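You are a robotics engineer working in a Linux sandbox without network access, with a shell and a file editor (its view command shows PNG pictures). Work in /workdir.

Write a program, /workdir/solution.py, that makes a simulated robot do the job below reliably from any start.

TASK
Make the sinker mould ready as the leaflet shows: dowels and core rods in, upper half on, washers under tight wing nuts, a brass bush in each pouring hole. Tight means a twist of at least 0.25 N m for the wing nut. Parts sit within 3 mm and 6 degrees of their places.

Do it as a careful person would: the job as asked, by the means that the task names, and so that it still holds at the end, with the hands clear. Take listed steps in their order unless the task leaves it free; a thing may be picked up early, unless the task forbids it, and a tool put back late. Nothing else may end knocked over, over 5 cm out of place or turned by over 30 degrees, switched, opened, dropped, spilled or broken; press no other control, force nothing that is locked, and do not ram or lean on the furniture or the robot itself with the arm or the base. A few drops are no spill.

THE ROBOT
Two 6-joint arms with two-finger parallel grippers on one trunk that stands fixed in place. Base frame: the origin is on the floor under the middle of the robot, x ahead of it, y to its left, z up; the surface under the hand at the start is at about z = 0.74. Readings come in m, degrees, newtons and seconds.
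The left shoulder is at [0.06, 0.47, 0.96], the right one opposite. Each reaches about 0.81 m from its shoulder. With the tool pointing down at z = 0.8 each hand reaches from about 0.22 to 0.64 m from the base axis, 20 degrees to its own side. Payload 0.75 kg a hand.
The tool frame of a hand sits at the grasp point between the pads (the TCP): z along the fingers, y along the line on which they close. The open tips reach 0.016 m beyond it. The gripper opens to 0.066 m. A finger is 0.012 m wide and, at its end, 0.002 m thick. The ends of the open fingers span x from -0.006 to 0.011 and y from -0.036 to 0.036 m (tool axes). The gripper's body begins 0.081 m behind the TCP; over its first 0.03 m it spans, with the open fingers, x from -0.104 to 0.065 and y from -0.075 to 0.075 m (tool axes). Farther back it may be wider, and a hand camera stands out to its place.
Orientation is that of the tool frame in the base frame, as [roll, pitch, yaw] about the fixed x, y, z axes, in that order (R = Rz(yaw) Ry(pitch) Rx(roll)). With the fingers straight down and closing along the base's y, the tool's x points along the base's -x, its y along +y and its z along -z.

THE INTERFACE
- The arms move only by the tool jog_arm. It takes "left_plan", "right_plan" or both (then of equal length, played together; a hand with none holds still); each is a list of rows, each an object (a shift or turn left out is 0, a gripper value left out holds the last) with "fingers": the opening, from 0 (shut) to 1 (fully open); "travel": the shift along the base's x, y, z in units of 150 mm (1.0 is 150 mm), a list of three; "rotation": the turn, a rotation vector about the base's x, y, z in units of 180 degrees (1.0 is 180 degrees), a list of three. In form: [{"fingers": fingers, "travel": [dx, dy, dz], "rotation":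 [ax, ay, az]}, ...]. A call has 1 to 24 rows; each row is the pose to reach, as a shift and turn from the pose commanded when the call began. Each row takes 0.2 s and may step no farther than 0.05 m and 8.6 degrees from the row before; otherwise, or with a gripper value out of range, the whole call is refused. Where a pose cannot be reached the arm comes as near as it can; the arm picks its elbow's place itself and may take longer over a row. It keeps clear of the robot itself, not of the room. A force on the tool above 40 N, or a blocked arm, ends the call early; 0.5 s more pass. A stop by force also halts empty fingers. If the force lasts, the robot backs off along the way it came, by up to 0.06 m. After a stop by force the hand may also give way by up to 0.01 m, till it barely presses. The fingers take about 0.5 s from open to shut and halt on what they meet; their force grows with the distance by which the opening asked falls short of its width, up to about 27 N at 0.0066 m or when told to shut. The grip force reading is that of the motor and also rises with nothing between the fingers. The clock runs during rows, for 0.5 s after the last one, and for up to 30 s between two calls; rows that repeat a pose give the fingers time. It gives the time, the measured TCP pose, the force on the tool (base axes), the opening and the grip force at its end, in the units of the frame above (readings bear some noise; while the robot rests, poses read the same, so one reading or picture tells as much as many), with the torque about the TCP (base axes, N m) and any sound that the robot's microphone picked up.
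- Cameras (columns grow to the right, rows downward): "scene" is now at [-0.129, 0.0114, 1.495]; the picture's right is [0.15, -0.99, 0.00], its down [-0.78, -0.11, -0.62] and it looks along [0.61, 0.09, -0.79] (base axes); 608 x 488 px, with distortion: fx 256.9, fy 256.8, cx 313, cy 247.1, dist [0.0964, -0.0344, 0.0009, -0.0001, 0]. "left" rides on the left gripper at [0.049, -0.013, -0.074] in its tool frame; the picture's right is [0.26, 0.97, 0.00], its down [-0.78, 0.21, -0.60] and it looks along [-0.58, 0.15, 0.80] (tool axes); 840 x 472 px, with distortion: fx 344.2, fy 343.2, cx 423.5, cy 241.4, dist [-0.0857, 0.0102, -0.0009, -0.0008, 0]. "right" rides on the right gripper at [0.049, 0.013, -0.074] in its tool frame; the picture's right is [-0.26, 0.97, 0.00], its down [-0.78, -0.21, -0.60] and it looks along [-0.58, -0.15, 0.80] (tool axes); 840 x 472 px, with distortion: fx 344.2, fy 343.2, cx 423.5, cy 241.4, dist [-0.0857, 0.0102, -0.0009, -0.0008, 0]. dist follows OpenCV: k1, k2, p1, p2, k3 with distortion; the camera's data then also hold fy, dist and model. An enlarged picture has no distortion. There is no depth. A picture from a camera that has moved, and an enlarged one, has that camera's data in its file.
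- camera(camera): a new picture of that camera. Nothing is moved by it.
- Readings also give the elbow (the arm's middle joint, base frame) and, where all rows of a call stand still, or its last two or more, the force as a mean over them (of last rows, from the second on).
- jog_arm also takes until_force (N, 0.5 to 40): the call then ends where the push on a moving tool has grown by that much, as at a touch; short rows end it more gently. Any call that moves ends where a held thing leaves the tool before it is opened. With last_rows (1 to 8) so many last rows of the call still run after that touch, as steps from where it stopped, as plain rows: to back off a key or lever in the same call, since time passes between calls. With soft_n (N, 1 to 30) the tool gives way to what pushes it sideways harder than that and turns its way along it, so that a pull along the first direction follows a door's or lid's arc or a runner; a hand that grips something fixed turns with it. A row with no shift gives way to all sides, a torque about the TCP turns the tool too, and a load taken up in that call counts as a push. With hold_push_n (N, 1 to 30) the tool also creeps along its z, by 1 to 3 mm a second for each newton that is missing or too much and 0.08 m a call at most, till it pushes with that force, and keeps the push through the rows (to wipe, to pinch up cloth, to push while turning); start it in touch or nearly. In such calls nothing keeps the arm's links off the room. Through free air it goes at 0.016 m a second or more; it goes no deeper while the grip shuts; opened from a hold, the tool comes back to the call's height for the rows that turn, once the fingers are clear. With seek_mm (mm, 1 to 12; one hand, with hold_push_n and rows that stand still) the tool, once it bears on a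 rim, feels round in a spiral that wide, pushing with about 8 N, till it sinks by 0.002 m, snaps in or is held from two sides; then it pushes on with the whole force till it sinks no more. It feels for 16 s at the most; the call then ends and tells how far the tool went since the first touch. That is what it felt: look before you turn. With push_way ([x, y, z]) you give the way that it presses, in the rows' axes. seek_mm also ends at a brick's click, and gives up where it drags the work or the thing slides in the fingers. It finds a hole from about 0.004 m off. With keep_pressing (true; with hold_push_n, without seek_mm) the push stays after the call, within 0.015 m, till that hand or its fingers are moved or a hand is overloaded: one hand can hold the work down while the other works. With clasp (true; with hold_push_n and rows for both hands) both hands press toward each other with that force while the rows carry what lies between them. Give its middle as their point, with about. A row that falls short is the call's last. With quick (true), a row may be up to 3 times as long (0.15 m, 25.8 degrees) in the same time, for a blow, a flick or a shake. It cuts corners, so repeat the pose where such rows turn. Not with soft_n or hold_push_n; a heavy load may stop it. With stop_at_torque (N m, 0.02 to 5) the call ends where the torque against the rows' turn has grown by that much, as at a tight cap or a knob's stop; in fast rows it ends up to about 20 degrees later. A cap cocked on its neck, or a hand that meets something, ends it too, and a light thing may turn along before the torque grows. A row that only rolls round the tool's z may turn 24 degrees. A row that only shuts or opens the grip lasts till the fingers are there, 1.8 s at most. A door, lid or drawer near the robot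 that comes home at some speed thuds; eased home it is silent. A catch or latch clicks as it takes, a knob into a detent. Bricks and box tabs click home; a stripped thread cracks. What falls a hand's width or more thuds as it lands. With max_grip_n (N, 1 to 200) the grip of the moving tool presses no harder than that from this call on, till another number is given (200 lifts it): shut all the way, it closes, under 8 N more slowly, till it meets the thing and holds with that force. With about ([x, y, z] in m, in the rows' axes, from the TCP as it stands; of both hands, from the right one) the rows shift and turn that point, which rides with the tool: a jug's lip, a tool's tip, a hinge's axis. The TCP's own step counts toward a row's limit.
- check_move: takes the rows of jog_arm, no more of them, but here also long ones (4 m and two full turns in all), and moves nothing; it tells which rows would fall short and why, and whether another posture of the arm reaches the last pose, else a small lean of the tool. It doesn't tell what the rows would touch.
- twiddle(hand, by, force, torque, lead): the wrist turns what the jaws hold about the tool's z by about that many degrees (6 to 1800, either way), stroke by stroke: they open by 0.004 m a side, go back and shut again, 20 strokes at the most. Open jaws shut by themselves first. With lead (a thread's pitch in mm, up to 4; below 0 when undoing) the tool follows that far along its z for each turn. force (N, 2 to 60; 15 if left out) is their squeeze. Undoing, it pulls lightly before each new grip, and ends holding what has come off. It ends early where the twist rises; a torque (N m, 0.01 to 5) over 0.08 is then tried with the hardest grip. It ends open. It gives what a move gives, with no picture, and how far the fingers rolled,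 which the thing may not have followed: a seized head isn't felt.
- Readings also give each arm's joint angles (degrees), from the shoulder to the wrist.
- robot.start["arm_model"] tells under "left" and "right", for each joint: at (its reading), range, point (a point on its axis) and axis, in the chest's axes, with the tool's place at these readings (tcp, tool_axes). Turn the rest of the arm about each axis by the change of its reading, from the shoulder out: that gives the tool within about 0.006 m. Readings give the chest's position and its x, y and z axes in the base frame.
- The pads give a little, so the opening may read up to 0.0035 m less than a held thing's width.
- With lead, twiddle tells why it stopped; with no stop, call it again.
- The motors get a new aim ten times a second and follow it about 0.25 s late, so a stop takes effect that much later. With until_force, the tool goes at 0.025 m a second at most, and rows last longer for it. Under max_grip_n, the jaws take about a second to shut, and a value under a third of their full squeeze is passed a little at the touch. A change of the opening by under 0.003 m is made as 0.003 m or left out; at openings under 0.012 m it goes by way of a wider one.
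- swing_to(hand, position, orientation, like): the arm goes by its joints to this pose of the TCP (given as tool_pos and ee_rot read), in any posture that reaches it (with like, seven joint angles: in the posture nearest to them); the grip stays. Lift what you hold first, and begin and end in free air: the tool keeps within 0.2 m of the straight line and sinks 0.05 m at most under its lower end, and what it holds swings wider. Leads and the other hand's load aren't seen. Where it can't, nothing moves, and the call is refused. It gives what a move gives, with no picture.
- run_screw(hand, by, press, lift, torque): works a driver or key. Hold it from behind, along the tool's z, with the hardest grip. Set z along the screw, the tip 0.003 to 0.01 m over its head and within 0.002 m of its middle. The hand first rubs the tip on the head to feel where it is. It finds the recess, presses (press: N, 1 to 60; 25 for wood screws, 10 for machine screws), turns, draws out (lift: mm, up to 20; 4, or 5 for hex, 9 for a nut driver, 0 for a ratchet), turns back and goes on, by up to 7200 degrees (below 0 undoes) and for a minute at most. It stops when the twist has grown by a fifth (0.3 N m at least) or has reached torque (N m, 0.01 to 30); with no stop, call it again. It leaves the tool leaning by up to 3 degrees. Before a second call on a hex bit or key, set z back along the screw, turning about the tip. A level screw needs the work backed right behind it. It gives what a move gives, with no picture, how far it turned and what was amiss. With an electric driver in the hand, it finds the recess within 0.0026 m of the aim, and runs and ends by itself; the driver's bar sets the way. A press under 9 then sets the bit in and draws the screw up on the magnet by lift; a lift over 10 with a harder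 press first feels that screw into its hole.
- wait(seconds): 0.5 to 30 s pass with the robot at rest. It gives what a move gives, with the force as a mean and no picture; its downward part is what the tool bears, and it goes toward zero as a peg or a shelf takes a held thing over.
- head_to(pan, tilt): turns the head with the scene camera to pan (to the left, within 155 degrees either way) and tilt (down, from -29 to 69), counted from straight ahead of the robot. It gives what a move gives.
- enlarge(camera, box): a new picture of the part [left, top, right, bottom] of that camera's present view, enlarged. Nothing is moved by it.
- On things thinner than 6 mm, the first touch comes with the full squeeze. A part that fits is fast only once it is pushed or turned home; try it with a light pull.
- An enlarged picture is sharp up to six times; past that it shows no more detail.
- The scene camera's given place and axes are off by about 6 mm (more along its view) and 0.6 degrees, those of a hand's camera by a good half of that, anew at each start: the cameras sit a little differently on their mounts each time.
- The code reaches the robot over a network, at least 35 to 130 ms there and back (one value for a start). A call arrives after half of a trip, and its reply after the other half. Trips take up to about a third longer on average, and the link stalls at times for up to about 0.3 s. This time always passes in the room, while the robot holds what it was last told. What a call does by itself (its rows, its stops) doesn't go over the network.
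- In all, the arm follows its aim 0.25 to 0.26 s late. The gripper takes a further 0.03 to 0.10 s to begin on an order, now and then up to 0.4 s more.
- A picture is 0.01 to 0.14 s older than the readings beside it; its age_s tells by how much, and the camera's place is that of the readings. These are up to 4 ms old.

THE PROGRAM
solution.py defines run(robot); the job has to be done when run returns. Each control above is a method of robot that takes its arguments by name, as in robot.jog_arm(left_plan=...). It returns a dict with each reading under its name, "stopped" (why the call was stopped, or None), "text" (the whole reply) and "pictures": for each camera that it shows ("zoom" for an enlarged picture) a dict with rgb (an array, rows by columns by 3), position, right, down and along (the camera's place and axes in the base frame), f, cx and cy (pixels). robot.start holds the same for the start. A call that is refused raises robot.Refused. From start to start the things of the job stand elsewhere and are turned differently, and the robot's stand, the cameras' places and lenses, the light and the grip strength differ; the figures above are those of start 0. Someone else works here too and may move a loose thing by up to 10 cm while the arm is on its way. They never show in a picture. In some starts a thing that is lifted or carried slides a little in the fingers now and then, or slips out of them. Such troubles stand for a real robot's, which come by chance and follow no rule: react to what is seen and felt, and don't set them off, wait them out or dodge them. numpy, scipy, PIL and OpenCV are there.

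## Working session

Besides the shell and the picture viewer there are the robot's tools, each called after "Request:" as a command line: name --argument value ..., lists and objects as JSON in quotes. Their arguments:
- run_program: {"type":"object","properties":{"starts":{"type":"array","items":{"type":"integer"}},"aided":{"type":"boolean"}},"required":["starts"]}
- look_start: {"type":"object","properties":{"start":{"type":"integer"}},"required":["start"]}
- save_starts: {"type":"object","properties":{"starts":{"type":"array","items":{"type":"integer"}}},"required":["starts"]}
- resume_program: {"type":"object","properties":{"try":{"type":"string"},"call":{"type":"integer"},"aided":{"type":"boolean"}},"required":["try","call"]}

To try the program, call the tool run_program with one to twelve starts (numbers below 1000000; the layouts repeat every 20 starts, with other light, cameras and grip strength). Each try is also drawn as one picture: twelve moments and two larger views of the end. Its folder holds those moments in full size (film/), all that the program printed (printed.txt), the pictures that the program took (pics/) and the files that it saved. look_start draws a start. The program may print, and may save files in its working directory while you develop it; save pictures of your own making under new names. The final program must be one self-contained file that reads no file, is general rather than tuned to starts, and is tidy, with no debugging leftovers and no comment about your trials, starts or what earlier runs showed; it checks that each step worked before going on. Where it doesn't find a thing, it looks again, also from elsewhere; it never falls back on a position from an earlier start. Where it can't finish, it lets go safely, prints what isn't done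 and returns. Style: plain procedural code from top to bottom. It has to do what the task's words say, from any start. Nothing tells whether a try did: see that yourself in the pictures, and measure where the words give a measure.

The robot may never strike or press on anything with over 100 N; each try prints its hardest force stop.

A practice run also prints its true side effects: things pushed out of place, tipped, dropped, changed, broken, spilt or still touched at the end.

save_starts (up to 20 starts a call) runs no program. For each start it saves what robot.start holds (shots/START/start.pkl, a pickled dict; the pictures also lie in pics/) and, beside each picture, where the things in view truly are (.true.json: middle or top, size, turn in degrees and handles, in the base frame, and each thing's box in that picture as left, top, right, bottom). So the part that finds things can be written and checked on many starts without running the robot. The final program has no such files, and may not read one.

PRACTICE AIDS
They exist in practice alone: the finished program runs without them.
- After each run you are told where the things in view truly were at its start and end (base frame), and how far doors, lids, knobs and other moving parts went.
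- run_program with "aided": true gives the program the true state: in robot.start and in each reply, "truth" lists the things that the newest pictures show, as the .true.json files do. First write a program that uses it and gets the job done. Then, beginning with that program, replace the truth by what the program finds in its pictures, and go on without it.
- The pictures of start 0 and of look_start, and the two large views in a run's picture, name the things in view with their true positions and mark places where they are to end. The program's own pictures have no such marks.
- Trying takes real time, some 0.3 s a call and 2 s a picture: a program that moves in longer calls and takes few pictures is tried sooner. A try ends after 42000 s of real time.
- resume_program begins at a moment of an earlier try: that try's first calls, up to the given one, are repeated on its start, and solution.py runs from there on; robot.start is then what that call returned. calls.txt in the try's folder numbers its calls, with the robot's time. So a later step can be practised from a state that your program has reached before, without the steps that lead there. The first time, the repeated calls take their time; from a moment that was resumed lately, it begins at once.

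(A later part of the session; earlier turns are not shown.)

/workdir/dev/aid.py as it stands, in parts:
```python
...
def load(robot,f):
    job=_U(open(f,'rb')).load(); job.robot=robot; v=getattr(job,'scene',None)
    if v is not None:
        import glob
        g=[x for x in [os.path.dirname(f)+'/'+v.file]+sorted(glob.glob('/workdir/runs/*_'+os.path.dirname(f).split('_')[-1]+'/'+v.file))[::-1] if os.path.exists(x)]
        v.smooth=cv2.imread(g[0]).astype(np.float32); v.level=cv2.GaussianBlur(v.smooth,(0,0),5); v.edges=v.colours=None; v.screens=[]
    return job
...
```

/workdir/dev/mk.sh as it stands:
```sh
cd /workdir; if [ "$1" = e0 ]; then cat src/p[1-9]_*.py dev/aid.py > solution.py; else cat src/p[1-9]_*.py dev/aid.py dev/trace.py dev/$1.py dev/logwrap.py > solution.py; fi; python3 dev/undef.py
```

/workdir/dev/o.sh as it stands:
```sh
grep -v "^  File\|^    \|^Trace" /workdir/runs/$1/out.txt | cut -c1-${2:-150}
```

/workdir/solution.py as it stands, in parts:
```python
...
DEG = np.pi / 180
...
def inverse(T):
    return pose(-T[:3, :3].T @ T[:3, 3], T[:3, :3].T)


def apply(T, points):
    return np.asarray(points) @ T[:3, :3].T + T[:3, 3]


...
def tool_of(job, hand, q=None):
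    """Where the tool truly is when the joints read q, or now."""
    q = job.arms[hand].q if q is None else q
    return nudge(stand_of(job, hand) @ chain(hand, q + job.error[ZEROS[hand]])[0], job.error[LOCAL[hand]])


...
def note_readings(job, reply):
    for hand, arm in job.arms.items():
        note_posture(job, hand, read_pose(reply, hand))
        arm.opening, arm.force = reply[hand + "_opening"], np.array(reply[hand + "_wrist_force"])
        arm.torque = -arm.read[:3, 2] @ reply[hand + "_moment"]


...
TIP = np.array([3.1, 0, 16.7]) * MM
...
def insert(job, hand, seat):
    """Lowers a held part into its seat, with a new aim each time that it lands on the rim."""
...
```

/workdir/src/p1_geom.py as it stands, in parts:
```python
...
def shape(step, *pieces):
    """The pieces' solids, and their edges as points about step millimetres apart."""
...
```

```bash
cd /workdir; cat > dev/s.sh <<'E'
# short summary of runs: troubles and ends
for d in /workdir/runs/$1_*; do echo "== $(basename $d) picks $(grep -c PICK $d/out.txt) drags $(grep -c DRAG $d/out.txt)"; awk '/^\[/{n=$1} /^!|\] !|ready|Not in place|Error|TIGHTEN False/{print n, $0}' $d/out.txt | cut -c1-${2:-130} | head -${3:-25}; done
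E
bash dev/s.sh 033
```

```text
== 033_start100 picks 15 drags 1
[344] [344] !UNSEATED dowel#3 [-0.0, -0.0, 0.0] 0.0
[404] [404] !UNSEATED upper#10 [0.2, -0.3, 7.3] 2.8
[404] !! the upper does not sit right
[420] [420] !UNSEATED dowel#4 [0.0, 0.0, 0.0] 0.0
[422] [422] !UNSEATED dowel#4 [-0.0, 0.0, 0.0] 0.0
[422] !! a dowel has left its seat
[440] [440] !inspect dowel#4 False [282.3, -52.0, 772.0] None 
[447] [447] !inspect dowel#4 False [237.4, -402.9, 747.2] None 
[453] [453] !inspect dowel#4 False [238.7, -295.6, 748.0] None 
[469] [469] !inspect dowel#4 False [398.8, -145.0, 746.4] [79.4, 2.1, 0.1] err[197.2, -91.0, -25.6] tilt 88/2
[473] [473] !inspect dowel#4 False [478.2, -143.0, 746.4] None 
[529] !! no grip for a dowel
[571] !! no grip for a dowel
[571] !FORGET
[616] [616] !inspect dowel#4 False [441.4, -103.2, 754.9] [67.2, -37.1, -9.3] err[227.6, -88.3, -26.5] tilt 91/2
[673] !! the mould is not found
[731] !! the mould is not found
[787] !! the mould is not found
[820] [820] !inspect upper#10 False [358.5, 18.5, 756.3] None 
[846] !! the mould is not found
[846] !FORGET
[959] !! no grip for a dowel
[977] [977] !inspect dowel#4 False [363.1, 148.1, 748.1] None 
[984] [984] !inspect dowel#4 False [326.5, -322.4, 756.5] [80.1, 35.6, 10.8] err[125.6, -234.8, -4.7] tilt 92/2
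[988] [988] !inspect dowel#4 False [406.6, -286.8, 767.3] [-164.1, 67.4, -21.4] err[-38.5, -167.4, -26.1] tilt 88/2
== 033_start107 picks 23 drags 5
[238] !! the dowel is not seen in the hand
[334] [334] !UNSEATED rod#7 [0.1, 0.2, 2.5] 0.9
[334] !! the rod does not sit right
[451] [451] !UNSEATED rod#5 [-0.0, 0.4, 3.0] 0.7
[451] !! the rod does not sit right
[509] [509] !UNSEATED rod#5 [-0.0, 0.7, 2.6] 1.1
[509] !! the rod does not sit right
[685] [685] !UNSEATED dowel#3 [0.0, 0.0, 0.0] 0.0
[832] !! no way to put the washer down
[939] !! out of the left hand's reach
[1065] !! the left arm stopped: stopped (left hand): the held thing left the tool; the commanded pose is now the measured one
[1222] !! the left arm stopped: stopped (left hand): the held thing left the tool; the commanded pose is now the measured one
[1249] !! the nut is not on its stud
[1267] [1267] !inspect nut#14 False [355.8, -17.7, 802.2] None 
[1305] [1305] !inspect nut#14 False [632.8, -462.2, 752.4] None 
[1314] !! no nut is to be had
[1370] [1370] !inspect nut#14 False [669.6, -131.7, 749.3] None 
[1374] !! no nut is to be had
[1374] !FORGET
[1437] [1437] !inspect nut#14 False [675.6, 202.7, 751.3] None 
[1458] [1458] !inspect nut#14 False [678.8, 276.8, 751.2] None 
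[1471] [1471] !inspect nut#14 False [650.9, -530.2, 747.7] None 
[1471] !! no nut is to be had
[1514] [1514] !inspect nut#14 False [677.2, 270.3, 747.5] [-1.3, -118.8, 2.9] tilt 8
[1520] [1520] !inspect nut#14 False [676.0, 151.5, 750.4] None 
== 033_start109 picks 13 drags 3
[319] !! the rod is not seen in the hand
[363] !! the rod is not seen in the hand
[406] !! the rod is not seen in the hand
[507] [507] !UNSEATED dowel#3 [0.0, -0.0, 0.0] 0.0
[512] [512] !UNSEATED rod#9 [-0.0, -0.0, 0.0] 0.0
[514] [514] !UNSEATED rod#7 [0.0, -0.0, 0.0] 0.0
[571] [571] !UNSEATED upper#10 [-0.1, -1.1, 6.1] 2.5
[571] !! the upper does not sit right
[587] [587] !UNSEATED dowel#4 [-0.0, -0.0, 0.0] 0.0
[589] [589] !UNSEATED dowel#4 [-0.0, -0.0, 0.0] 0.0
[589] !! a dowel has left its seat
[607] [607] !inspect dowel#4 False [381.2, -34.1, 772.0] None 
[618] [618] !inspect dowel#4 False [584.0, -343.1, 745.9] None 
[631] [631] !inspect dowel#4 False [338.5, -89.5, 746.0] None 
[641] [641] !inspect dowel#4 False [228.9, 288.6, 747.0] None 
[645] !! no grip for a dowel
[663] [663] !inspect dowel#4 False [321.8, -266.4, 745.8] None 
[667] !! no grip for a dowel
[667] !FORGET
[766] !! the mould is not found
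[814] [814] !inspect upper#10 False [416.9, -88.6, 758.9] None 
[818] !! no grip for a dowel
[836] [836] !inspect dowel#4 False [401.2, -67.4, 746.1] None 
[846] [846] !inspect dowel#4 False [321.6, -214.3, 759.0] [89.3, 20.2, -1.1] err[23.0, -159.1, -14.1] tilt 88/1
[850] [850] !inspect dowel#4 False [411.0, -194.1, 757.9] None 
== 033_start112 picks 20 drags 4
[478] [478] !UNSEATED dowel#4 [0.0, 0.0, 0.0] 0.0
[483] [483] !UNSEATED rod#5 [0.0, -0.0, -0.0] 0.0
[674] !! the nut does not go down
[1076] The mould is ready.
```

```bash
cd /workdir; bash dev/o.sh 033_start100 170 | grep -v "see base\|see mould" | awk '/^\[(34[0-9]|3[5-9][0-9]|40[0-9])\]/' | head -70; bash dev/o.sh 033_start100 | grep "SEATED rod" | head -5;  ls runs/033_start100/v3[5-9]*.jpg runs/033_start100/v40*.jpg | xargs -n1 basename | tr '\n' ' '
```

```text
[340]   jaws 22.2 -> 21.9 N 0.0
[342]   see rod  0.83 w108 [1.1, -0.9, 0.9, -0.0, 0.2, -0.5] err[1.4, 1.4, 0.9] tilt 90/90
[342] SEATED rod#5 [-0.3, -1.3, 0.9] 0.5
[344]   see dowel  0.77 w48 [0.0, 0.1, 2.1, -0.7, -0.2, -0.0] err[1.8, 0.8, 2.1] tilt 1/0
[344] SEATED dowel#4 [0.1, 0.0, 2.1] 0.7
[344]   see dowel  NOT SEEN [0.0, 0.0, 0.0, 0.0, 0.0, 0.0] err[1.0, 1.3, 0.0] tilt 0/0
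[344] !UNSEATED dowel#3 [-0.0, -0.0, 0.0] 0.0
[346]   see dowel  0.81 w44 [0.1, 0.0, 0.2, 0.2, 0.2, -0.0] err[1.1, 1.4, 0.2] tilt 0/0
[346] SEATED dowel#3 [0.1, -0.1, 0.2] 0.2
[348]   see rod  0.82 w105 [1.0, -0.8, 1.4, -0.3, -0.1, -0.6] err[1.3, 1.5, 1.4] tilt 90/90
[348] SEATED rod#5 [-0.3, -1.2, 1.4] 0.6
[348]   see rod  0.83 w105 [1.1, -0.6, 0.6, -0.4, 0.5, -0.4] err[1.2, 1.7, 0.6] tilt 90/1
[348] SEATED rod#6 [-0.1, -1.2, 0.6] 0.5
[348]   see rod  0.84 w78 [0.4, -0.2, 0.6, 0.1, 0.1, -0.2] err[1.3, 1.2, 0.6] tilt 90/1
[348] SEATED rod#9 [-0.0, -0.5, 0.6] 0.2
[348]   see rod  0.84 w71 [0.7, -0.2, 0.6, 0.8, -0.1, -0.2] err[1.4, 1.2, 0.6] tilt 90/1
[348] SEATED rod#7 [0.1, -0.8, 0.6] 0.3
[348]   see rod  0.81 w16 [-1.7, 0.7, 0.4, 0.2, 0.6, 0.1] err[-1.2, 2.2, 0.4] tilt 89/1
[348] SEATED rod#8 [-0.1, 1.8, 0.4] 0.6
[348] PICK upper#10 [506.2, -274.2, 760.5] up [0.0, 0.0, 1.0] right grip 4 cost 0.4/0.3
[352]   see upper  0.84 w180 [0.2, 0.3, 0.1, 0.2, 0.2, 0.1] err[1.5, 1.0, 0.6] tilt 0/0
[354]   see upper  0.85 w170 [-0.1, 0.0, -0.0, -0.0, -0.1, -0.0] err[1.4, 1.1, 0.5] tilt 0/0
[355]   jaws 62.0 -> 62.1 N 0.0
[361]   jaws 0.0 -> 52.0 N 33.0
[363]   see upper held 0.84 w123 [-0.1, -0.0, 0.0, 0.6, 0.4, 0.0] err[1.1, 1.4, 0.7] tilt 1/1
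[363] INSERT [0.0, 18.0, 40.0]
[366]   see upper held 0.82 w123 [0.0, -0.0, 0.0, -0.1, 0.0, 0.0] err[0.7, 1.7, 0.4] tilt 1/1
[372]   see upper held 0.83 w123 [-0.0, 0.0, 0.0, 0.0, 0.0, -0.0] err[1.0, 1.2, 0.6] tilt 1/1
[373]   misfit [[1.0, 1.6, 30.9], [0.1, 2.0, 34.2]] F [ 5.4  9.9 -2.5]
[376]   misfit [[1.2, 1.4, 31.2], [1.3, 1.4, 34.2]] F [ 3.7  7.4 -3. ]
[379]   misfit [[0.9, 1.0, 31.0], [0.6, 1.1, 33.6]] F [ 4.   8.1 -3.3]
[382]   misfit [[-0.3, -0.5, 28.5], [-0.6, -0.4, 30.4]] F [ 3.9  8.7 -4.3]
[385]   misfit [[0.6, 0.2, 29.3], [1.0, 0.0, 31.9]] F [ 4.   9.  -2.8]
[388]   misfit [[-0.6, -0.2, 29.4], [-0.3, -0.4, 31.3]] F [ 4.7 10.1 -3.8]
[389]   misfit [[-0.1, -0.1, 25.2], [-0.6, 0.1, 28.9]] F [ 4.4  8.6 -3.4]
[390]   misfit [[-0.2, -0.6, 20.5], [-0.6, -0.5, 25.3]] F [ 5.3  9.5 -3.3]
[391]   misfit [[0.3, -0.2, 17.7], [-0.3, -0.1, 24.0]] F [ 6.4  9.1 -3.7]
[392]   see upper held 0.83 w123 [-0.0, 0.0, 0.0, -0.0, 0.2, -0.0] err[1.0, 0.5, 0.5] tilt 2/2
[393]   misfit [[-0.0, -0.7, 17.5], [-0.7, -0.5, 23.4]] F [ 6.4  9.1 -3.7]
[393]   misfit [[-0.0, -0.7, 17.5], [-0.7, -0.5, 23.4]] F [ 6.4  9.1 -3.7]
[394]   misfit [[-1.2, 0.4, 13.7], [-0.1, -0.3, 21.1]] F [ 4.7  8.7 -3.7]
[395]   misfit [[-0.4, 0.0, 9.3], [-0.9, -0.0, 18.5]] F [ 3.7  8.8 -3.4]
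[396]   misfit [[-0.2, 0.5, 9.2], [0.9, -0.0, 11.3]] F [ -9.  -15.7  -2.4]
[397]   misfit [[0.2, 1.0, 4.3], [0.9, 0.7, 9.7]] F [6.  9.5 3.6]
[398]   misfit [[0.4, 1.5, 2.1], [1.2, 0.9, 12.0]] F [3.8 6.5 7. ]
[399]   misfit [[0.7, 1.1, 5.0], [1.0, 0.9, 9.0]] F [-11.3 -22.2   8.2]
[402]   jaws 62.0 -> 61.9 N 0.0
[404]   see upper  0.84 w179 [0.4, 0.0, 7.3, 2.6, -1.3, -0.3] err[0.8, 0.3, 1.3] tilt 3/3
[404] !UNSEATED upper#10 [0.2, -0.3, 7.3] 2.8
[404] CLEAR
[207] SEATED rod#8 [0.0, 0.5, 2.4] 0.8
[241] SEATED rod#9 [0.2, -0.6, 0.8] 0.3
[273] SEATED rod#7 [0.4, -0.9, 0.8] 0.3
[303] SEATED rod#6 [-0.1, -1.4, 1.0] 0.2
[342] SEATED rod#5 [-0.3, -1.3, 0.9] 0.5
v35.jpg v352.jpg v354.jpg v363.jpg v366.jpg v367.jpg v37.jpg v372.jpg v373.jpg v39.jpg v392.jpg v393.jpg v404.jpg 
```

```bash
cd /workdir; cat dev/util.py | grep -A14 "def montage"; python3 - <<'E'
import cv2,numpy as np
ims=[cv2.imread(f'runs/033_start100/v{n}.jpg') for n in (348,404)]
print(ims[0].shape)
cv2.imwrite('m.png',np.vstack(ims))
E
bash dev/o.sh 033_start109 170 | grep -v "see base\|see mould" | awk '/^\[(51[0-9]|56[0-9]|57[0-1])\]/' | grep "SEATED\|misfit\|see upper"
```

```text
def montage(ims,n,f='/workdir/m.png'):
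    h=max(i.shape[0] for i in ims); w=max(i.shape[1] for i in ims)
    W=np.zeros((h*((len(ims)+n-1)//n),w*n,3),np.uint8)
    for k,i in enumerate(ims): W[(k//n)*h:(k//n)*h+i.shape[0],(k%n)*w:(k%n)*w+i.shape[1]]=i
    Image.fromarray(W).save(f)
import pickle,os
def session(d):
    """list of (call name, kwargs, reply, picture or None, last readings)"""
    L=pickle.load(open(d+'/log.pkl','rb')); fs=sorted(f for f in glob.glob(d+'/pics/*.png') if not os.path.basename(f).startswith('000'))
    fs.sort(key=lambda f:int(os.path.basename(f).split('_')[0]))
    out=[];last=L[0][2];k=0
    for n,kw,r in L[1:]:
        if 'left_tool_pos' in r: last=r
        if n in('camera','enlarge'):
            p=dict(list(r['pictures'].values())[0]); p['file']=fs[k]; k+=1; p['cam']=kw['camera']; p['read']=last; p['zoom']=n=='enlarge'; out.append(p)
(475, 840, 3)
[510] SEATED dowel#3 [0.1, -0.2, 0.6] 0.3
[512] SEATED rod#8 [-0.0, -1.0, -0.1] 1.1
[512] SEATED rod#5 [0.0, 0.1, 0.9] 0.6
[512] !UNSEATED rod#9 [-0.0, -0.0, 0.0] 0.0
[514] SEATED rod#9 [0.2, 1.2, 0.1] 0.9
[514] SEATED rod#6 [-0.1, 1.3, 1.5] 0.9
[514] !UNSEATED rod#7 [0.0, -0.0, 0.0] 0.0
[516] SEATED rod#7 [0.2, 0.8, 2.1] 0.3
[519]   see upper  0.83 w146 [0.1, 0.1, 0.1, 0.1, -0.0, 0.1] err[-6.5, 1.8, 0.6] tilt 0/0
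[560]   misfit [[-0.0, -0.5, 19.4], [1.2, 0.3, 23.6]] F [ 5.3  7.6 -3.4]
[560]   misfit [[-0.0, -0.5, 19.4], [1.2, 0.3, 23.6]] F [ 5.3  7.6 -3.4]
[561]   misfit [[-0.1, -1.3, 13.9], [1.5, -0.1, 18.4]] F [ 7.4 11.4 -5.1]
[562]   misfit [[-0.1, -1.3, 10.4], [1.6, -0.1, 15.2]] F [ 7.8  8.8 -4. ]
[563]   misfit [[-0.5, 0.5, 8.6], [0.6, 1.2, 12.5]] F [-12.4 -17.1  -1.8]
[564]   misfit [[0.0, 1.0, 4.4], [0.4, 1.2, 9.4]] F [ 8.  12.4  4.6]
[565]   misfit [[-0.1, 1.0, 4.1], [0.5, 1.4, 10.0]] F [8.3 8.1 8.3]
[566]   misfit [[0.6, 1.5, 4.4], [0.5, 1.4, 9.4]] F [-14.7 -23.4   6.2]
[571]   see upper  0.84 w129 [1.0, 0.7, 6.1, 1.8, 1.8, -0.2] err[-7.2, 1.2, 0.1] tilt 3/3
[571] !UNSEATED upper#10 [-0.1, -1.1, 6.1] 2.5
```

View /workdir/m.png

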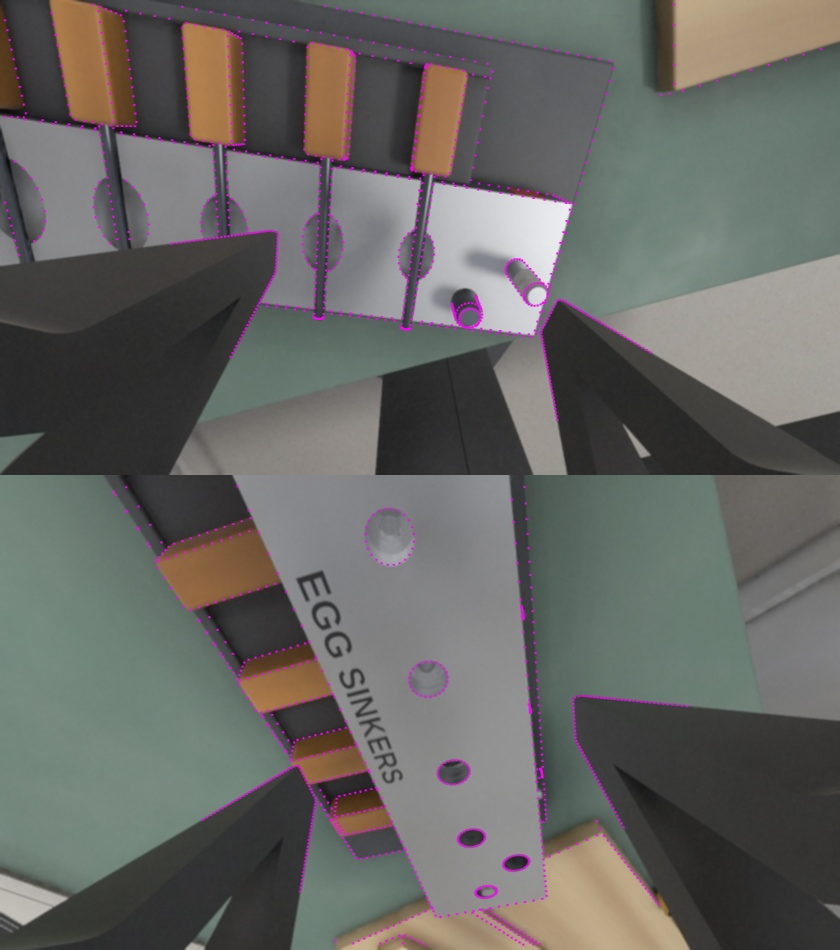

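```bash
cd /workdir; ls runs/033_start100/v4[0-4]*.jpg runs/033_start109/v5[7-9]*.jpg runs/033_start109/v60*.jpg| xargs -n1 basename | tr '\n' ' '; cat > dev/m.py <<'E'
import sys,cv2,numpy as np
# m.py run cols scale n1 n2 ... (n or n:x0,y0,x1,y1)
run,cols,sc=sys.argv[1],int(sys.argv[2]),float(sys.argv[3]); ims=[]
for a in sys.argv[4:]:
    n,*b=a.split(':'); r=run
    if '/' in n: r,n=n.split('/')
    im=cv2.imread(f'/workdir/runs/{r}/v{n}.jpg')
    if b: x0,y0,x1,y1=map(int,b[0].split(',')); im=im[y0:y1,x0:x1]
    im=cv2.resize(im,None,fx=sc,fy=sc,interpolation=cv2.INTER_AREA if sc<1 else cv2.INTER_CUBIC); cv2.putText(im,n,(4,16),0,.5,(0,255,255)); ims.append(im)
h=max(i.shape[0] for i in ims); w=max(i.shape[1] for i in ims); W=np.zeros((h*((len(ims)+cols-1)//cols),w*cols,3),np.uint8)
for k,i in enumerate(ims): W[(k//cols)*h:(k//cols)*h+i.shape[0],(k%cols)*w:(k%cols)*w+i.shape[1]]=i
cv2.imwrite('/workdir/m.png',W)
E
python3 dev/m.py 033_start100 2 0.9 420 422 033_start109/587 033_start109/589
```

```text
v404.jpg v41.jpg v418.jpg v420.jpg v422.jpg v43.jpg v436.jpg v438.jpg v440.jpg v443.jpg v445.jpg v447.jpg v449.jpg v571.jpg v58.jpg v585.jpg v587.jpg v589.jpg v60.jpg v603.jpg v605.jpg v607.jpg 
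```

View /workdir/m.png

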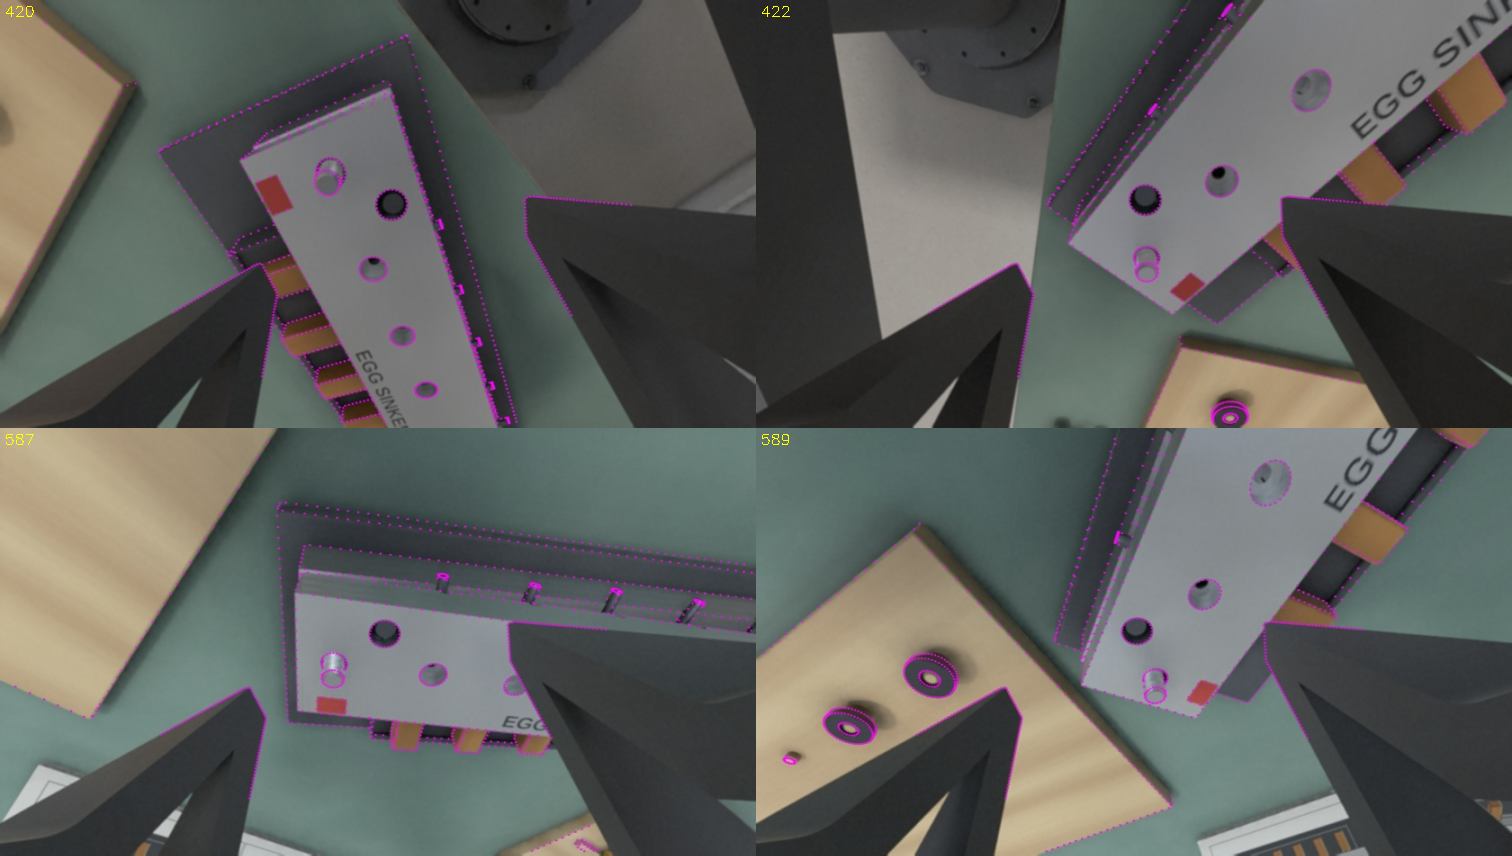

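```bash
cd /workdir; python3 - <<'E'
import pickle,numpy as np
for r,ns in (('033_start100',(348,404,422)),('033_start109',(516,571,589)),('033_start112',(485,560))):
    L=pickle.load(open(f'runs/{r}/log.pkl','rb'))
    for n in ns:
        tr=next(e[2]['truth'] for e in L[n::-1] if 'truth' in e[2])
        b=[t for t in tr if 'base' in t['name']][0]; y=np.radians(b['yaw']); R=np.array([[np.cos(y),np.sin(y)],[-np.sin(y),np.cos(y)]])
        print(r,n)
        for t in tr:
            l=R@(np.array(t['centre'][:2])-b['centre'][:2])*1e3
            if abs(l[0])<130 and abs(l[1])<55 and t is not b: print('  ',t['name'][:9],l.round(1),t['centre'][2],t['yaw']-b['yaw'],t['tilt'],t['foot_top_z'],t['size'])
E
```

```text
033_start100 348
   core rod [-67.9   2.6] 0.772 -90.0 90 [0.765, 0.779] [0.013, 0.088, 0.013]
   core rod [34.6  3.4] 0.772 0.0 1 [0.765, 0.779] [0.013, 0.088, 0.013]
   core rod [-33.9   2.4] 0.772 0.0 1 [0.765, 0.779] [0.013, 0.088, 0.013]
   core rod [0.6 3.6] 0.772 0.0 1 [0.765, 0.779] [0.013, 0.088, 0.013]
   core rod [68.6  3.2] 0.772 0.0 1 [0.765, 0.779] [0.013, 0.088, 0.013]
   steel dow [-88.1  33. ] 0.772 86.0 0 [0.757, 0.787] [0.01, 0.01, 0.03]
   steel dow [89.6 32.2] 0.772 -83.0 0 [0.757, 0.787] [0.01, 0.01, 0.03]
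033_start100 404
   core rod [-67.9   2.6] 0.772 -90.0 90 [0.765, 0.779] [0.013, 0.088, 0.013]
   core rod [34.6  3.4] 0.772 0.0 1 [0.765, 0.779] [0.013, 0.088, 0.013]
   core rod [-33.9   2.4] 0.772 0.0 1 [0.765, 0.779] [0.013, 0.088, 0.013]
   core rod [0.6 3.6] 0.772 0.0 1 [0.765, 0.779] [0.013, 0.088, 0.013]
   core rod [68.6  3.2] 0.772 0.0 1 [0.765, 0.779] [0.013, 0.088, 0.013]
   upper mou [ 1.2 17. ] 0.786 0.0 3 [0.772, 0.801] [0.24, 0.052, 0.016]
   steel dow [-88.1  33. ] 0.772 85.0 2 [0.757, 0.787] [0.01, 0.01, 0.03]
   steel dow [89.6 32.2] 0.772 -83.0 0 [0.757, 0.787] [0.01, 0.01, 0.03]
033_start100 422
   core rod [-67.9   2.6] 0.772 -90.0 90 [0.765, 0.779] [0.013, 0.088, 0.013]
   core rod [34.6  3.4] 0.772 0.0 1 [0.765, 0.779] [0.013, 0.088, 0.013]
   core rod [-33.9   2.4] 0.772 0.0 1 [0.765, 0.779] [0.013, 0.088, 0.013]
   core rod [0.6 3.6] 0.772 0.0 1 [0.765, 0.779] [0.013, 0.088, 0.013]
   core rod [68.6  3.2] 0.772 0.0 1 [0.765, 0.779] [0.013, 0.088, 0.013]
   upper mou [ 1.2 17. ] 0.786 0.0 3 [0.772, 0.801] [0.24, 0.052, 0.016]
   steel dow [-88.1  33. ] 0.772 85.0 2 [0.757, 0.787] [0.01, 0.01, 0.03]
033_start109 516
   core rod [67.8  5.2] 0.772 1.0 1 [0.765, 0.779] [0.013, 0.088, 0.013]
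   core rod [0.6 5.8] 0.772 1.0 1 [0.765, 0.779] [0.013, 0.088, 0.013]
   core rod [-67.6   3.4] 0.772 0.0 1 [0.765, 0.779] [0.013, 0.088, 0.013]
   core rod [34.2  5.5] 0.772 -1.0 1 [0.765, 0.779] [0.013, 0.088, 0.013]
   core rod [-34.2   4.5] 0.772 -271.0 90 [0.765, 0.779] [0.013, 0.088, 0.013]
   steel dow [-88.1  32.6] 0.772 -175.0 0 [0.757, 0.787] [0.01, 0.01, 0.03]
   steel dow [88.9 33.2] 0.772 -126.0 0 [0.757, 0.787] [0.01, 0.01, 0.03]
033_start109 571
   core rod [67.8  5.2] 0.772 1.0 1 [0.765, 0.779] [0.013, 0.088, 0.013]
   core rod [0.6 5.8] 0.772 1.0 3 [0.765, 0.779] [0.013, 0.088, 0.013]
   core rod [-67.6   3.4] 0.772 0.0 1 [0.765, 0.779] [0.013, 0.088, 0.013]
   core rod [34.2  5.5] 0.772 -1.0 1 [0.765, 0.779] [0.013, 0.088, 0.013]
   core rod [-34.2   4.5] 0.772 -271.0 90 [0.765, 0.779] [0.013, 0.088, 0.013]
   upper mou [ 0.4 17.2] 0.786 0.0 3 [0.772, 0.801] [0.24, 0.052, 0.016]
   steel dow [-88.1  32.6] 0.772 -172.0 1 [0.757, 0.787] [0.01, 0.01, 0.03]
   steel dow [88.9 33.2] 0.772 -126.0 2 [0.757, 0.787] [0.01, 0.01, 0.03]
033_start109 589
   core rod [67.8  5.2] 0.772 1.0 1 [0.765, 0.779] [0.013, 0.088, 0.013]
   core rod [0.6 5.8] 0.772 1.0 3 [0.765, 0.779] [0.013, 0.088, 0.013]
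   core rod [-67.6   3.4] 0.772 0.0 1 [0.765, 0.779] [0.013, 0.088, 0.013]
   core rod [34.2  5.5] 0.772 -1.0 1 [0.765, 0.779] [0.013, 0.088, 0.013]
   core rod [-34.2   4.5] 0.772 -271.0 90 [0.765, 0.779] [0.013, 0.088, 0.013]
   upper mou [ 0.4 17.2] 0.786 0.0 3 [0.772, 0.801] [0.24, 0.052, 0.016]
   steel dow [-88.1  32.6] 0.772 -172.0 1 [0.757, 0.787] [0.01, 0.01, 0.03]
   steel dow [88.9 33.2] 0.772 -126.0 2 [0.757, 0.787] [0.01, 0.01, 0.03]
033_start112 485
   core rod [-0.2  4. ] 0.772 -1.0 1 [0.765, 0.779] [0.013, 0.088, 0.013]
   core rod [33.8  4.8] 0.772 1.0 1 [0.765, 0.779] [0.013, 0.088, 0.013]
   core rod [67.9  3.6] 0.772 0.0 1 [0.765, 0.779] [0.013, 0.088, 0.013]
   core rod [-68.3   4.4] 0.772 -1.0 1 [0.765, 0.779] [0.013, 0.088, 0.013]
   core rod [-34.3   5.2] 0.772 0.0 1 [0.765, 0.779] [0.013, 0.088, 0.013]
   steel dow [89.5 31.7] 0.772 103.0 0 [0.757, 0.787] [0.01, 0.01, 0.03]
   steel dow [-88.9  33.4] 0.772 232.0 0 [0.757, 0.787] [0.01, 0.01, 0.03]
033_start112 560
   core rod [-0.2  4. ] 0.772 -1.0 1 [0.765, 0.779] [0.013, 0.088, 0.013]
   core rod [33.8  3.8] 0.772 0.0 1 [0.765, 0.779] [0.013, 0.088, 0.013]
   core rod [67.9  3.6] 0.772 0.0 1 [0.765, 0.779] [0.013, 0.088, 0.013]
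   core rod [-68.3   4.4] 0.772 -1.0 1 [0.765, 0.779] [0.013, 0.088, 0.013]
   core rod [-34.3   5.2] 0.772 0.0 1 [0.765, 0.779] [0.013, 0.088, 0.013]
   upper mou [ 0.1 18. ] 0.78 -1.0 0 [0.772, 0.788] [0.24, 0.052, 0.016]
   steel dow [89.5 31.7] 0.772 102.0 1 [0.757, 0.787] [0.01, 0.01, 0.03]
   thick was [105.3  16.5] 0.79 25.0 0 [0.788, 0.793] [0.022, 0.022, 0.005]
   steel dow [-88.9  33.4] 0.772 232.0 1 [0.757, 0.787] [0.01, 0.01, 0.03]
```

```bash
cd /workdir; bash dev/mk.sh e0; cat > dev/an6.py <<'E'
import sys; sys.path.insert(0,'/workdir')
from solution import *
import glob,re
r=sys.argv[1]; L=pickle.load(open(f'/workdir/runs/{r}/log.pkl','rb')); a,b=int(sys.argv[2]),int(sys.argv[3]); hand=sys.argv[4]
c=min((int(re.findall(r'c(\d+).pkl',f)[0]) for f in glob.glob(f'/workdir/runs/{r}/c*.pkl')),key=lambda n:(n<b,abs(n-b)))
job=load(None,f'/workdir/runs/{r}/c{c}.pkl')
for n in range(a,b+1):
    k,kw,d=L[n]
    if hand+'_tool_pos' in d:
        note_readings(job,d); T=inverse(job.base.T)@tool_of(job,hand); tr=[t for t in d.get('truth',[]) if sys.argv[5] in t['name']] if len(sys.argv)>5 else []
        print(n,k[:5],'tip',(apply(T,TIP)*1e3).round(1),'z axis',(T[:2,2]/DEG).round(1),'q',(job.arms[hand].q[1:3]/DEG).round(1),'F',d[hand+'_wrist_force'],[(t['centre'][2],t['tilt']) for t in tr])
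E
python3 dev/an6.py 033_start100 370 403 right upper;  bash dev/o.sh 033_start112 | grep -A40 "PICK upper" | grep "INSERT\|SEATED upper\|PICK upper"
```

```text
370 swing tip [ 2.5 18.2 76. ] z axis [10.4  0.4] q [44.7 65.6] F [5.0, 8.8, -3.0] [(0.816, 1)]
371 swing tip [ 2.3 18.4 71.9] z axis [10.8  0.3] q [44.7 66.6] F [5.4, 9.9, -2.5] [(0.812, 1)]
374 swing tip [ 0.2 17.5 73.6] z axis [9.9 0.1] q [44.7 66. ] F [-4.9, -8.7, -7.6] [(0.813, 0)]
375 swing tip [ 0.8 17.4 73.8] z axis [10.2  0.1] q [44.6 66.2] F [2.3, 4.4, -4.1] [(0.814, 0)]
376 swing tip [ 1.8 17.6 71.9] z axis [10.7  0.2] q [44.6 66.6] F [3.7, 7.4, -3.0] [(0.812, 1)]
377 swing tip [-0.8 17.6 73.9] z axis [9.7 0.4] q [44.7 66. ] F [-5.9, -8.6, -6.9] [(0.814, 0)]
378 swing tip [ 0.5 18.  72. ] z axis [10.3  0.3] q [44.6 66.5] F [5.9, 9.1, -3.4] [(0.812, 0)]
379 swing tip [ 1.3 17.9 71.5] z axis [10.6  0.2] q [44.6 66.7] F [4.0, 8.1, -3.3] [(0.812, 1)]
380 swing tip [-1.2 18.5 72.6] z axis [9.7 0.4] q [44.7 66.3] F [-4.6, -8.8, -7.6] [(0.813, 0)]
381 swing tip [-0.8 18.4 69.7] z axis [10.2  0.3] q [44.6 67. ] F [6.4, 10.2, -4.2] [(0.81, 0)]
382 swing tip [-0.6 18.4 68.6] z axis [10.4  0.3] q [44.6 67.3] F [3.9, 8.7, -4.3] [(0.809, 1)]
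383 swing tip [-1.6 18.1 72.2] z axis [9.6 0.4] q [44.7 66.3] F [-5.5, -8.7, -7.3] [(0.812, 0)]
384 swing tip [ 0.2 17.8 72.8] z axis [10.1  0.3] q [44.7 66.3] F [5.6, 8.9, -4.1] [(0.813, 0)]
385 swing tip [ 0.4 17.5 69.8] z axis [10.6  0.3] q [44.6 67.1] F [4.0, 9.0, -2.8] [(0.81, 1)]
386 swing tip [-2.2 18.2 71.4] z axis [9.6 0.3] q [44.6 66.6] F [-4.5, -7.4, -7.6] [(0.811, 0)]
387 swing tip [ 0.3 18.9 72.9] z axis [10.1  0.3] q [44.7 66.3] F [4.6, 8.3, -3.4] [(0.813, 0)]
388 swing tip [-0.4 18.4 69.5] z axis [10.4  0.4] q [44.6 67.2] F [4.7, 10.1, -3.8] [(0.809, 0)]
389 swing tip [-0.1 18.4 66.2] z axis [10.9  0.3] q [44.5 68. ] F [4.4, 8.6, -3.4] [(0.806, 1)]
390 swing tip [-0.8 18.3 62. ] z axis [11.2  0.2] q [44.5 68.9] F [5.3, 9.5, -3.3] [(0.802, 1)]
391 swing tip [-0.2 18.1 60. ] z axis [11.6  0.1] q [44.5 69.4] F [6.4, 9.1, -3.7] [(0.8, 2)]
394 swing tip [-0.4 18.7 56.7] z axis [12. -0.] q [44.5 70.2] F [4.7, 8.7, -3.7] [(0.797, 2)]
395 swing tip [-0.5 18.7 53.2] z axis [12.5 -0.1] q [44.5 71.1] F [3.7, 8.8, -3.4] [(0.793, 3)]
396 swing tip [ 0.4 17.8 49.5] z axis [10.6  0.3] q [46.3 67.9] F [-9.0, -15.7, -2.4] [(0.789, 1)]
397 swing tip [ 0.8 17.9 46.3] z axis [11.5  0.2] q [46.1 69.2] F [6.0, 9.5, 3.6] [(0.786, 3)]
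398 swing tip [ 1.1 17.8 46.3] z axis [12.6  0.1] q [45.3 70.9] F [3.8, 6.5, 7.0] [(0.786, 3)]
399 swing tip [ 1.2 17.7 46.3] z axis [11.1  0.2] q [46.4 68.5] F [-11.3, -22.2, 8.2] [(0.786, 3)]
400 swing tip [ 1.6 17.8 45.6] z axis [13.1 -0. ] q [45.2 71.4] F [2.7, 1.4, 12.1] [(0.786, 3)]
401 jog_a tip [ 1.4 17.8 45.5] z axis [13.1 -0.1] q [45.1 71.5] F [2.8, 2.9, 3.4] [(0.786, 3)]
402 jog_a tip [ 1.6 18.8 45.8] z axis [13.1 -0.1] q [45.1 71.5] F [3.5, 5.3, -0.2] [(0.786, 3)]
403 jog_a tip [ 0.9 17.  84.5] z axis [12.9  0.1] q [41.8 69.6] F [-1.4, -1.8, -6.7] [(0.786, 3)]
[485] PICK upper#10 [556.2, -327.4, 760.0] up [0.0, -0.0, 1.0] right grip 18 cost 0.2/0.2
[498] INSERT [0.0, 18.0, 40.0]
[529] SEATED upper#10 [0.6, 0.1, 0.3] 0.1
[541] INSERT [106.0, 18.0, 50.0]
```

```bash
cd /workdir; cat > dev/w.sh <<'E'
# window of a log: w.sh run from to [width] [extra grep -v]
grep -v "^  File\|^    \|^Trace" /workdir/runs/$1/out.txt | awk -v a=$2 -v b=$3 '/^\[[0-9]/{n=substr($1,2)+0} n>=a&&n<=b' | grep -v "see base\|see mould\|see nut board\|see rod board${5:+\\|$5}" | cut -c1-${4:-150}
E
bash dev/w.sh 033_start107 60 240 150 "inspect\|misfit\|jaws" | tail -42; bash dev/o.sh 033_start107 | grep -B1 "UNSEATED rod"
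```

```text
[74] DRAG left -1 6 tool z [ 0.17  0.   -0.98] to [452.34   8.88   9.91]
[90]   base at [466.3, 14.7] 10.8
[90] DRAG left -1 5 tool z [ 0.  0. -1.] to [490.45  42.67   2.44]
[105]   base at [489.1, 42.7] 0.4
[105] DRAG left 1 12 tool z [ 0.64  0.   -0.77] to [475.85 116.57  25.64]
[125]   base at [470.4, 122.5] 22.7
[125] DRAG left -1 11 tool z [ 0.  0. -1.] to [456.62  45.52  42.42]
[144]   base at [461.5, 54.7] 43.3
[144] DRAG left 1 3 tool z [ 0.17  0.   -0.98] to [437.19  43.61  46.43]
[158]   base at [439.2, 47.5] 47.2
[170]   see upper  0.84 w307 [-0.1, -0.1, -0.2, -0.1, 0.4, -0.0] err[-3.2, -0.2, 0.3] tilt 0/0
[170] SURVEY doubts []
[170] PICK dowel#4 [441.8, -241.3, 766.9] up [0.0, -0.0, 1.0] right grip 35 cost 0.6/0.0
[172]   see dowel  0.78 w69 [0.3, 0.4, 0.0, 0.8, -0.7, 0.1] err[-2.9, 0.1, -0.1] tilt 1/0
[174]   see dowel  0.79 w67 [0.3, 0.0, 0.0, 0.5, -1.1, -0.1] err[-2.6, 0.2, -0.0] tilt 2/0
[184]   see dowel held 0.79 w40 [-0.3, -0.1, -0.1, 0.0, 1.8, -0.0] err[-3.1, 0.5, -0.3] tilt 3/3
[184] INSERT [-89.0, 33.0, 32.0]
[186]   see dowel held 0.80 w41 [-0.1, 0.1, 0.1, -0.6, 0.0, 0.2] err[-2.9, 1.0, 0.1] tilt 1/0
[191]   see dowel held 0.79 w40 [0.0, -0.1, -0.0, 0.3, 0.3, -0.1] err[-2.4, 0.2, -0.6] tilt 1/1
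[199]   see dowel  0.78 w46 [0.1, -0.1, 0.4, 0.0, 0.3, 0.0] err[-3.1, -0.1, 0.4] tilt 0/0
[199] SEATED dowel#4 [-0.0, -0.1, 0.4] 0.3
[199] PICK dowel#3 [354.8, -306.9, 755.2] up [-0.0, 0.01, 1.0] right grip 34 cost 5.6/0.3
[202]   see dowel  0.80 w68 [-0.1, -0.1, 0.0, -0.4, -0.1, -0.0] err[-3.3, -0.0, 0.2] tilt 0/0
[204]   see dowel  0.79 w67 [0.0, -0.1, -0.0, -0.3, -0.0, -0.0] err[-3.2, -0.1, 0.2] tilt 0/0
[212]   see dowel held 0.82 w46 [0.2, -0.2, -0.0, 1.0, 0.4, -0.2] err[-3.6, -0.0, -0.3] tilt 1/1
[212] SET DOWN [330.0, 40.0, 755.0] [0. 0. 1.] q [61. 52. 62. -0. 58.  1.]
[216]   see dowel held 0.75 w45 [-0.2, -0.1, 0.3, 0.0, -0.1, -0.0] err[-2.3, 0.6, -0.3] tilt 0/0
[224]   see dowel  0.79 w68 [-0.5, -0.4, -0.5, 0.6, -1.5, -0.0] err[-2.1, 0.2, -0.5] tilt 2/0
[224] PICK dowel#3 [329.9, 40.2, 754.5] up [0.02, -0.02, 1.0] left grip 35 cost 0.2/0.0
[228]   see dowel  0.80 w69 [-0.5, -0.7, 0.2, -0.4, 0.6, 0.0] err[-2.6, -0.8, -0.3] tilt 1/0
[230]   see dowel  0.79 w67 [0.1, -0.2, 0.0, -0.3, 0.0, -0.0] err[-2.5, -0.9, -0.3] tilt 1/0
[238]   see dowel held NOT SEEN [0.0, 0.0, 0.0, 0.0, 0.0, 0.0] err[-3.4, -0.3, -0.4] tilt 2/3
!! the dowel is not seen in the hand
[238] CLEAR
[334]   see rod  0.77 w93 [-0.1, 0.2, 2.5, 1.2, 0.0, 0.4] err[-3.7, 0.4, 2.5] tilt 89/1
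[334] !UNSEATED rod#7 [0.1, 0.2, 2.5] 0.9
--
[451]   see rod  0.80 w93 [-0.3, 0.2, 3.0, 0.7, 0.3, -0.0] err[-3.7, 0.6, 3.0] tilt 89/1
[451] !UNSEATED rod#5 [-0.0, 0.4, 3.0] 0.7
--
[509]   see rod  0.78 w86 [-0.6, 0.5, 2.6, 1.2, 0.3, 0.4] err[-4.3, 1.0, 2.6] tilt 89/1
[509] !UNSEATED rod#5 [-0.0, 0.7, 2.6] 1.1
```

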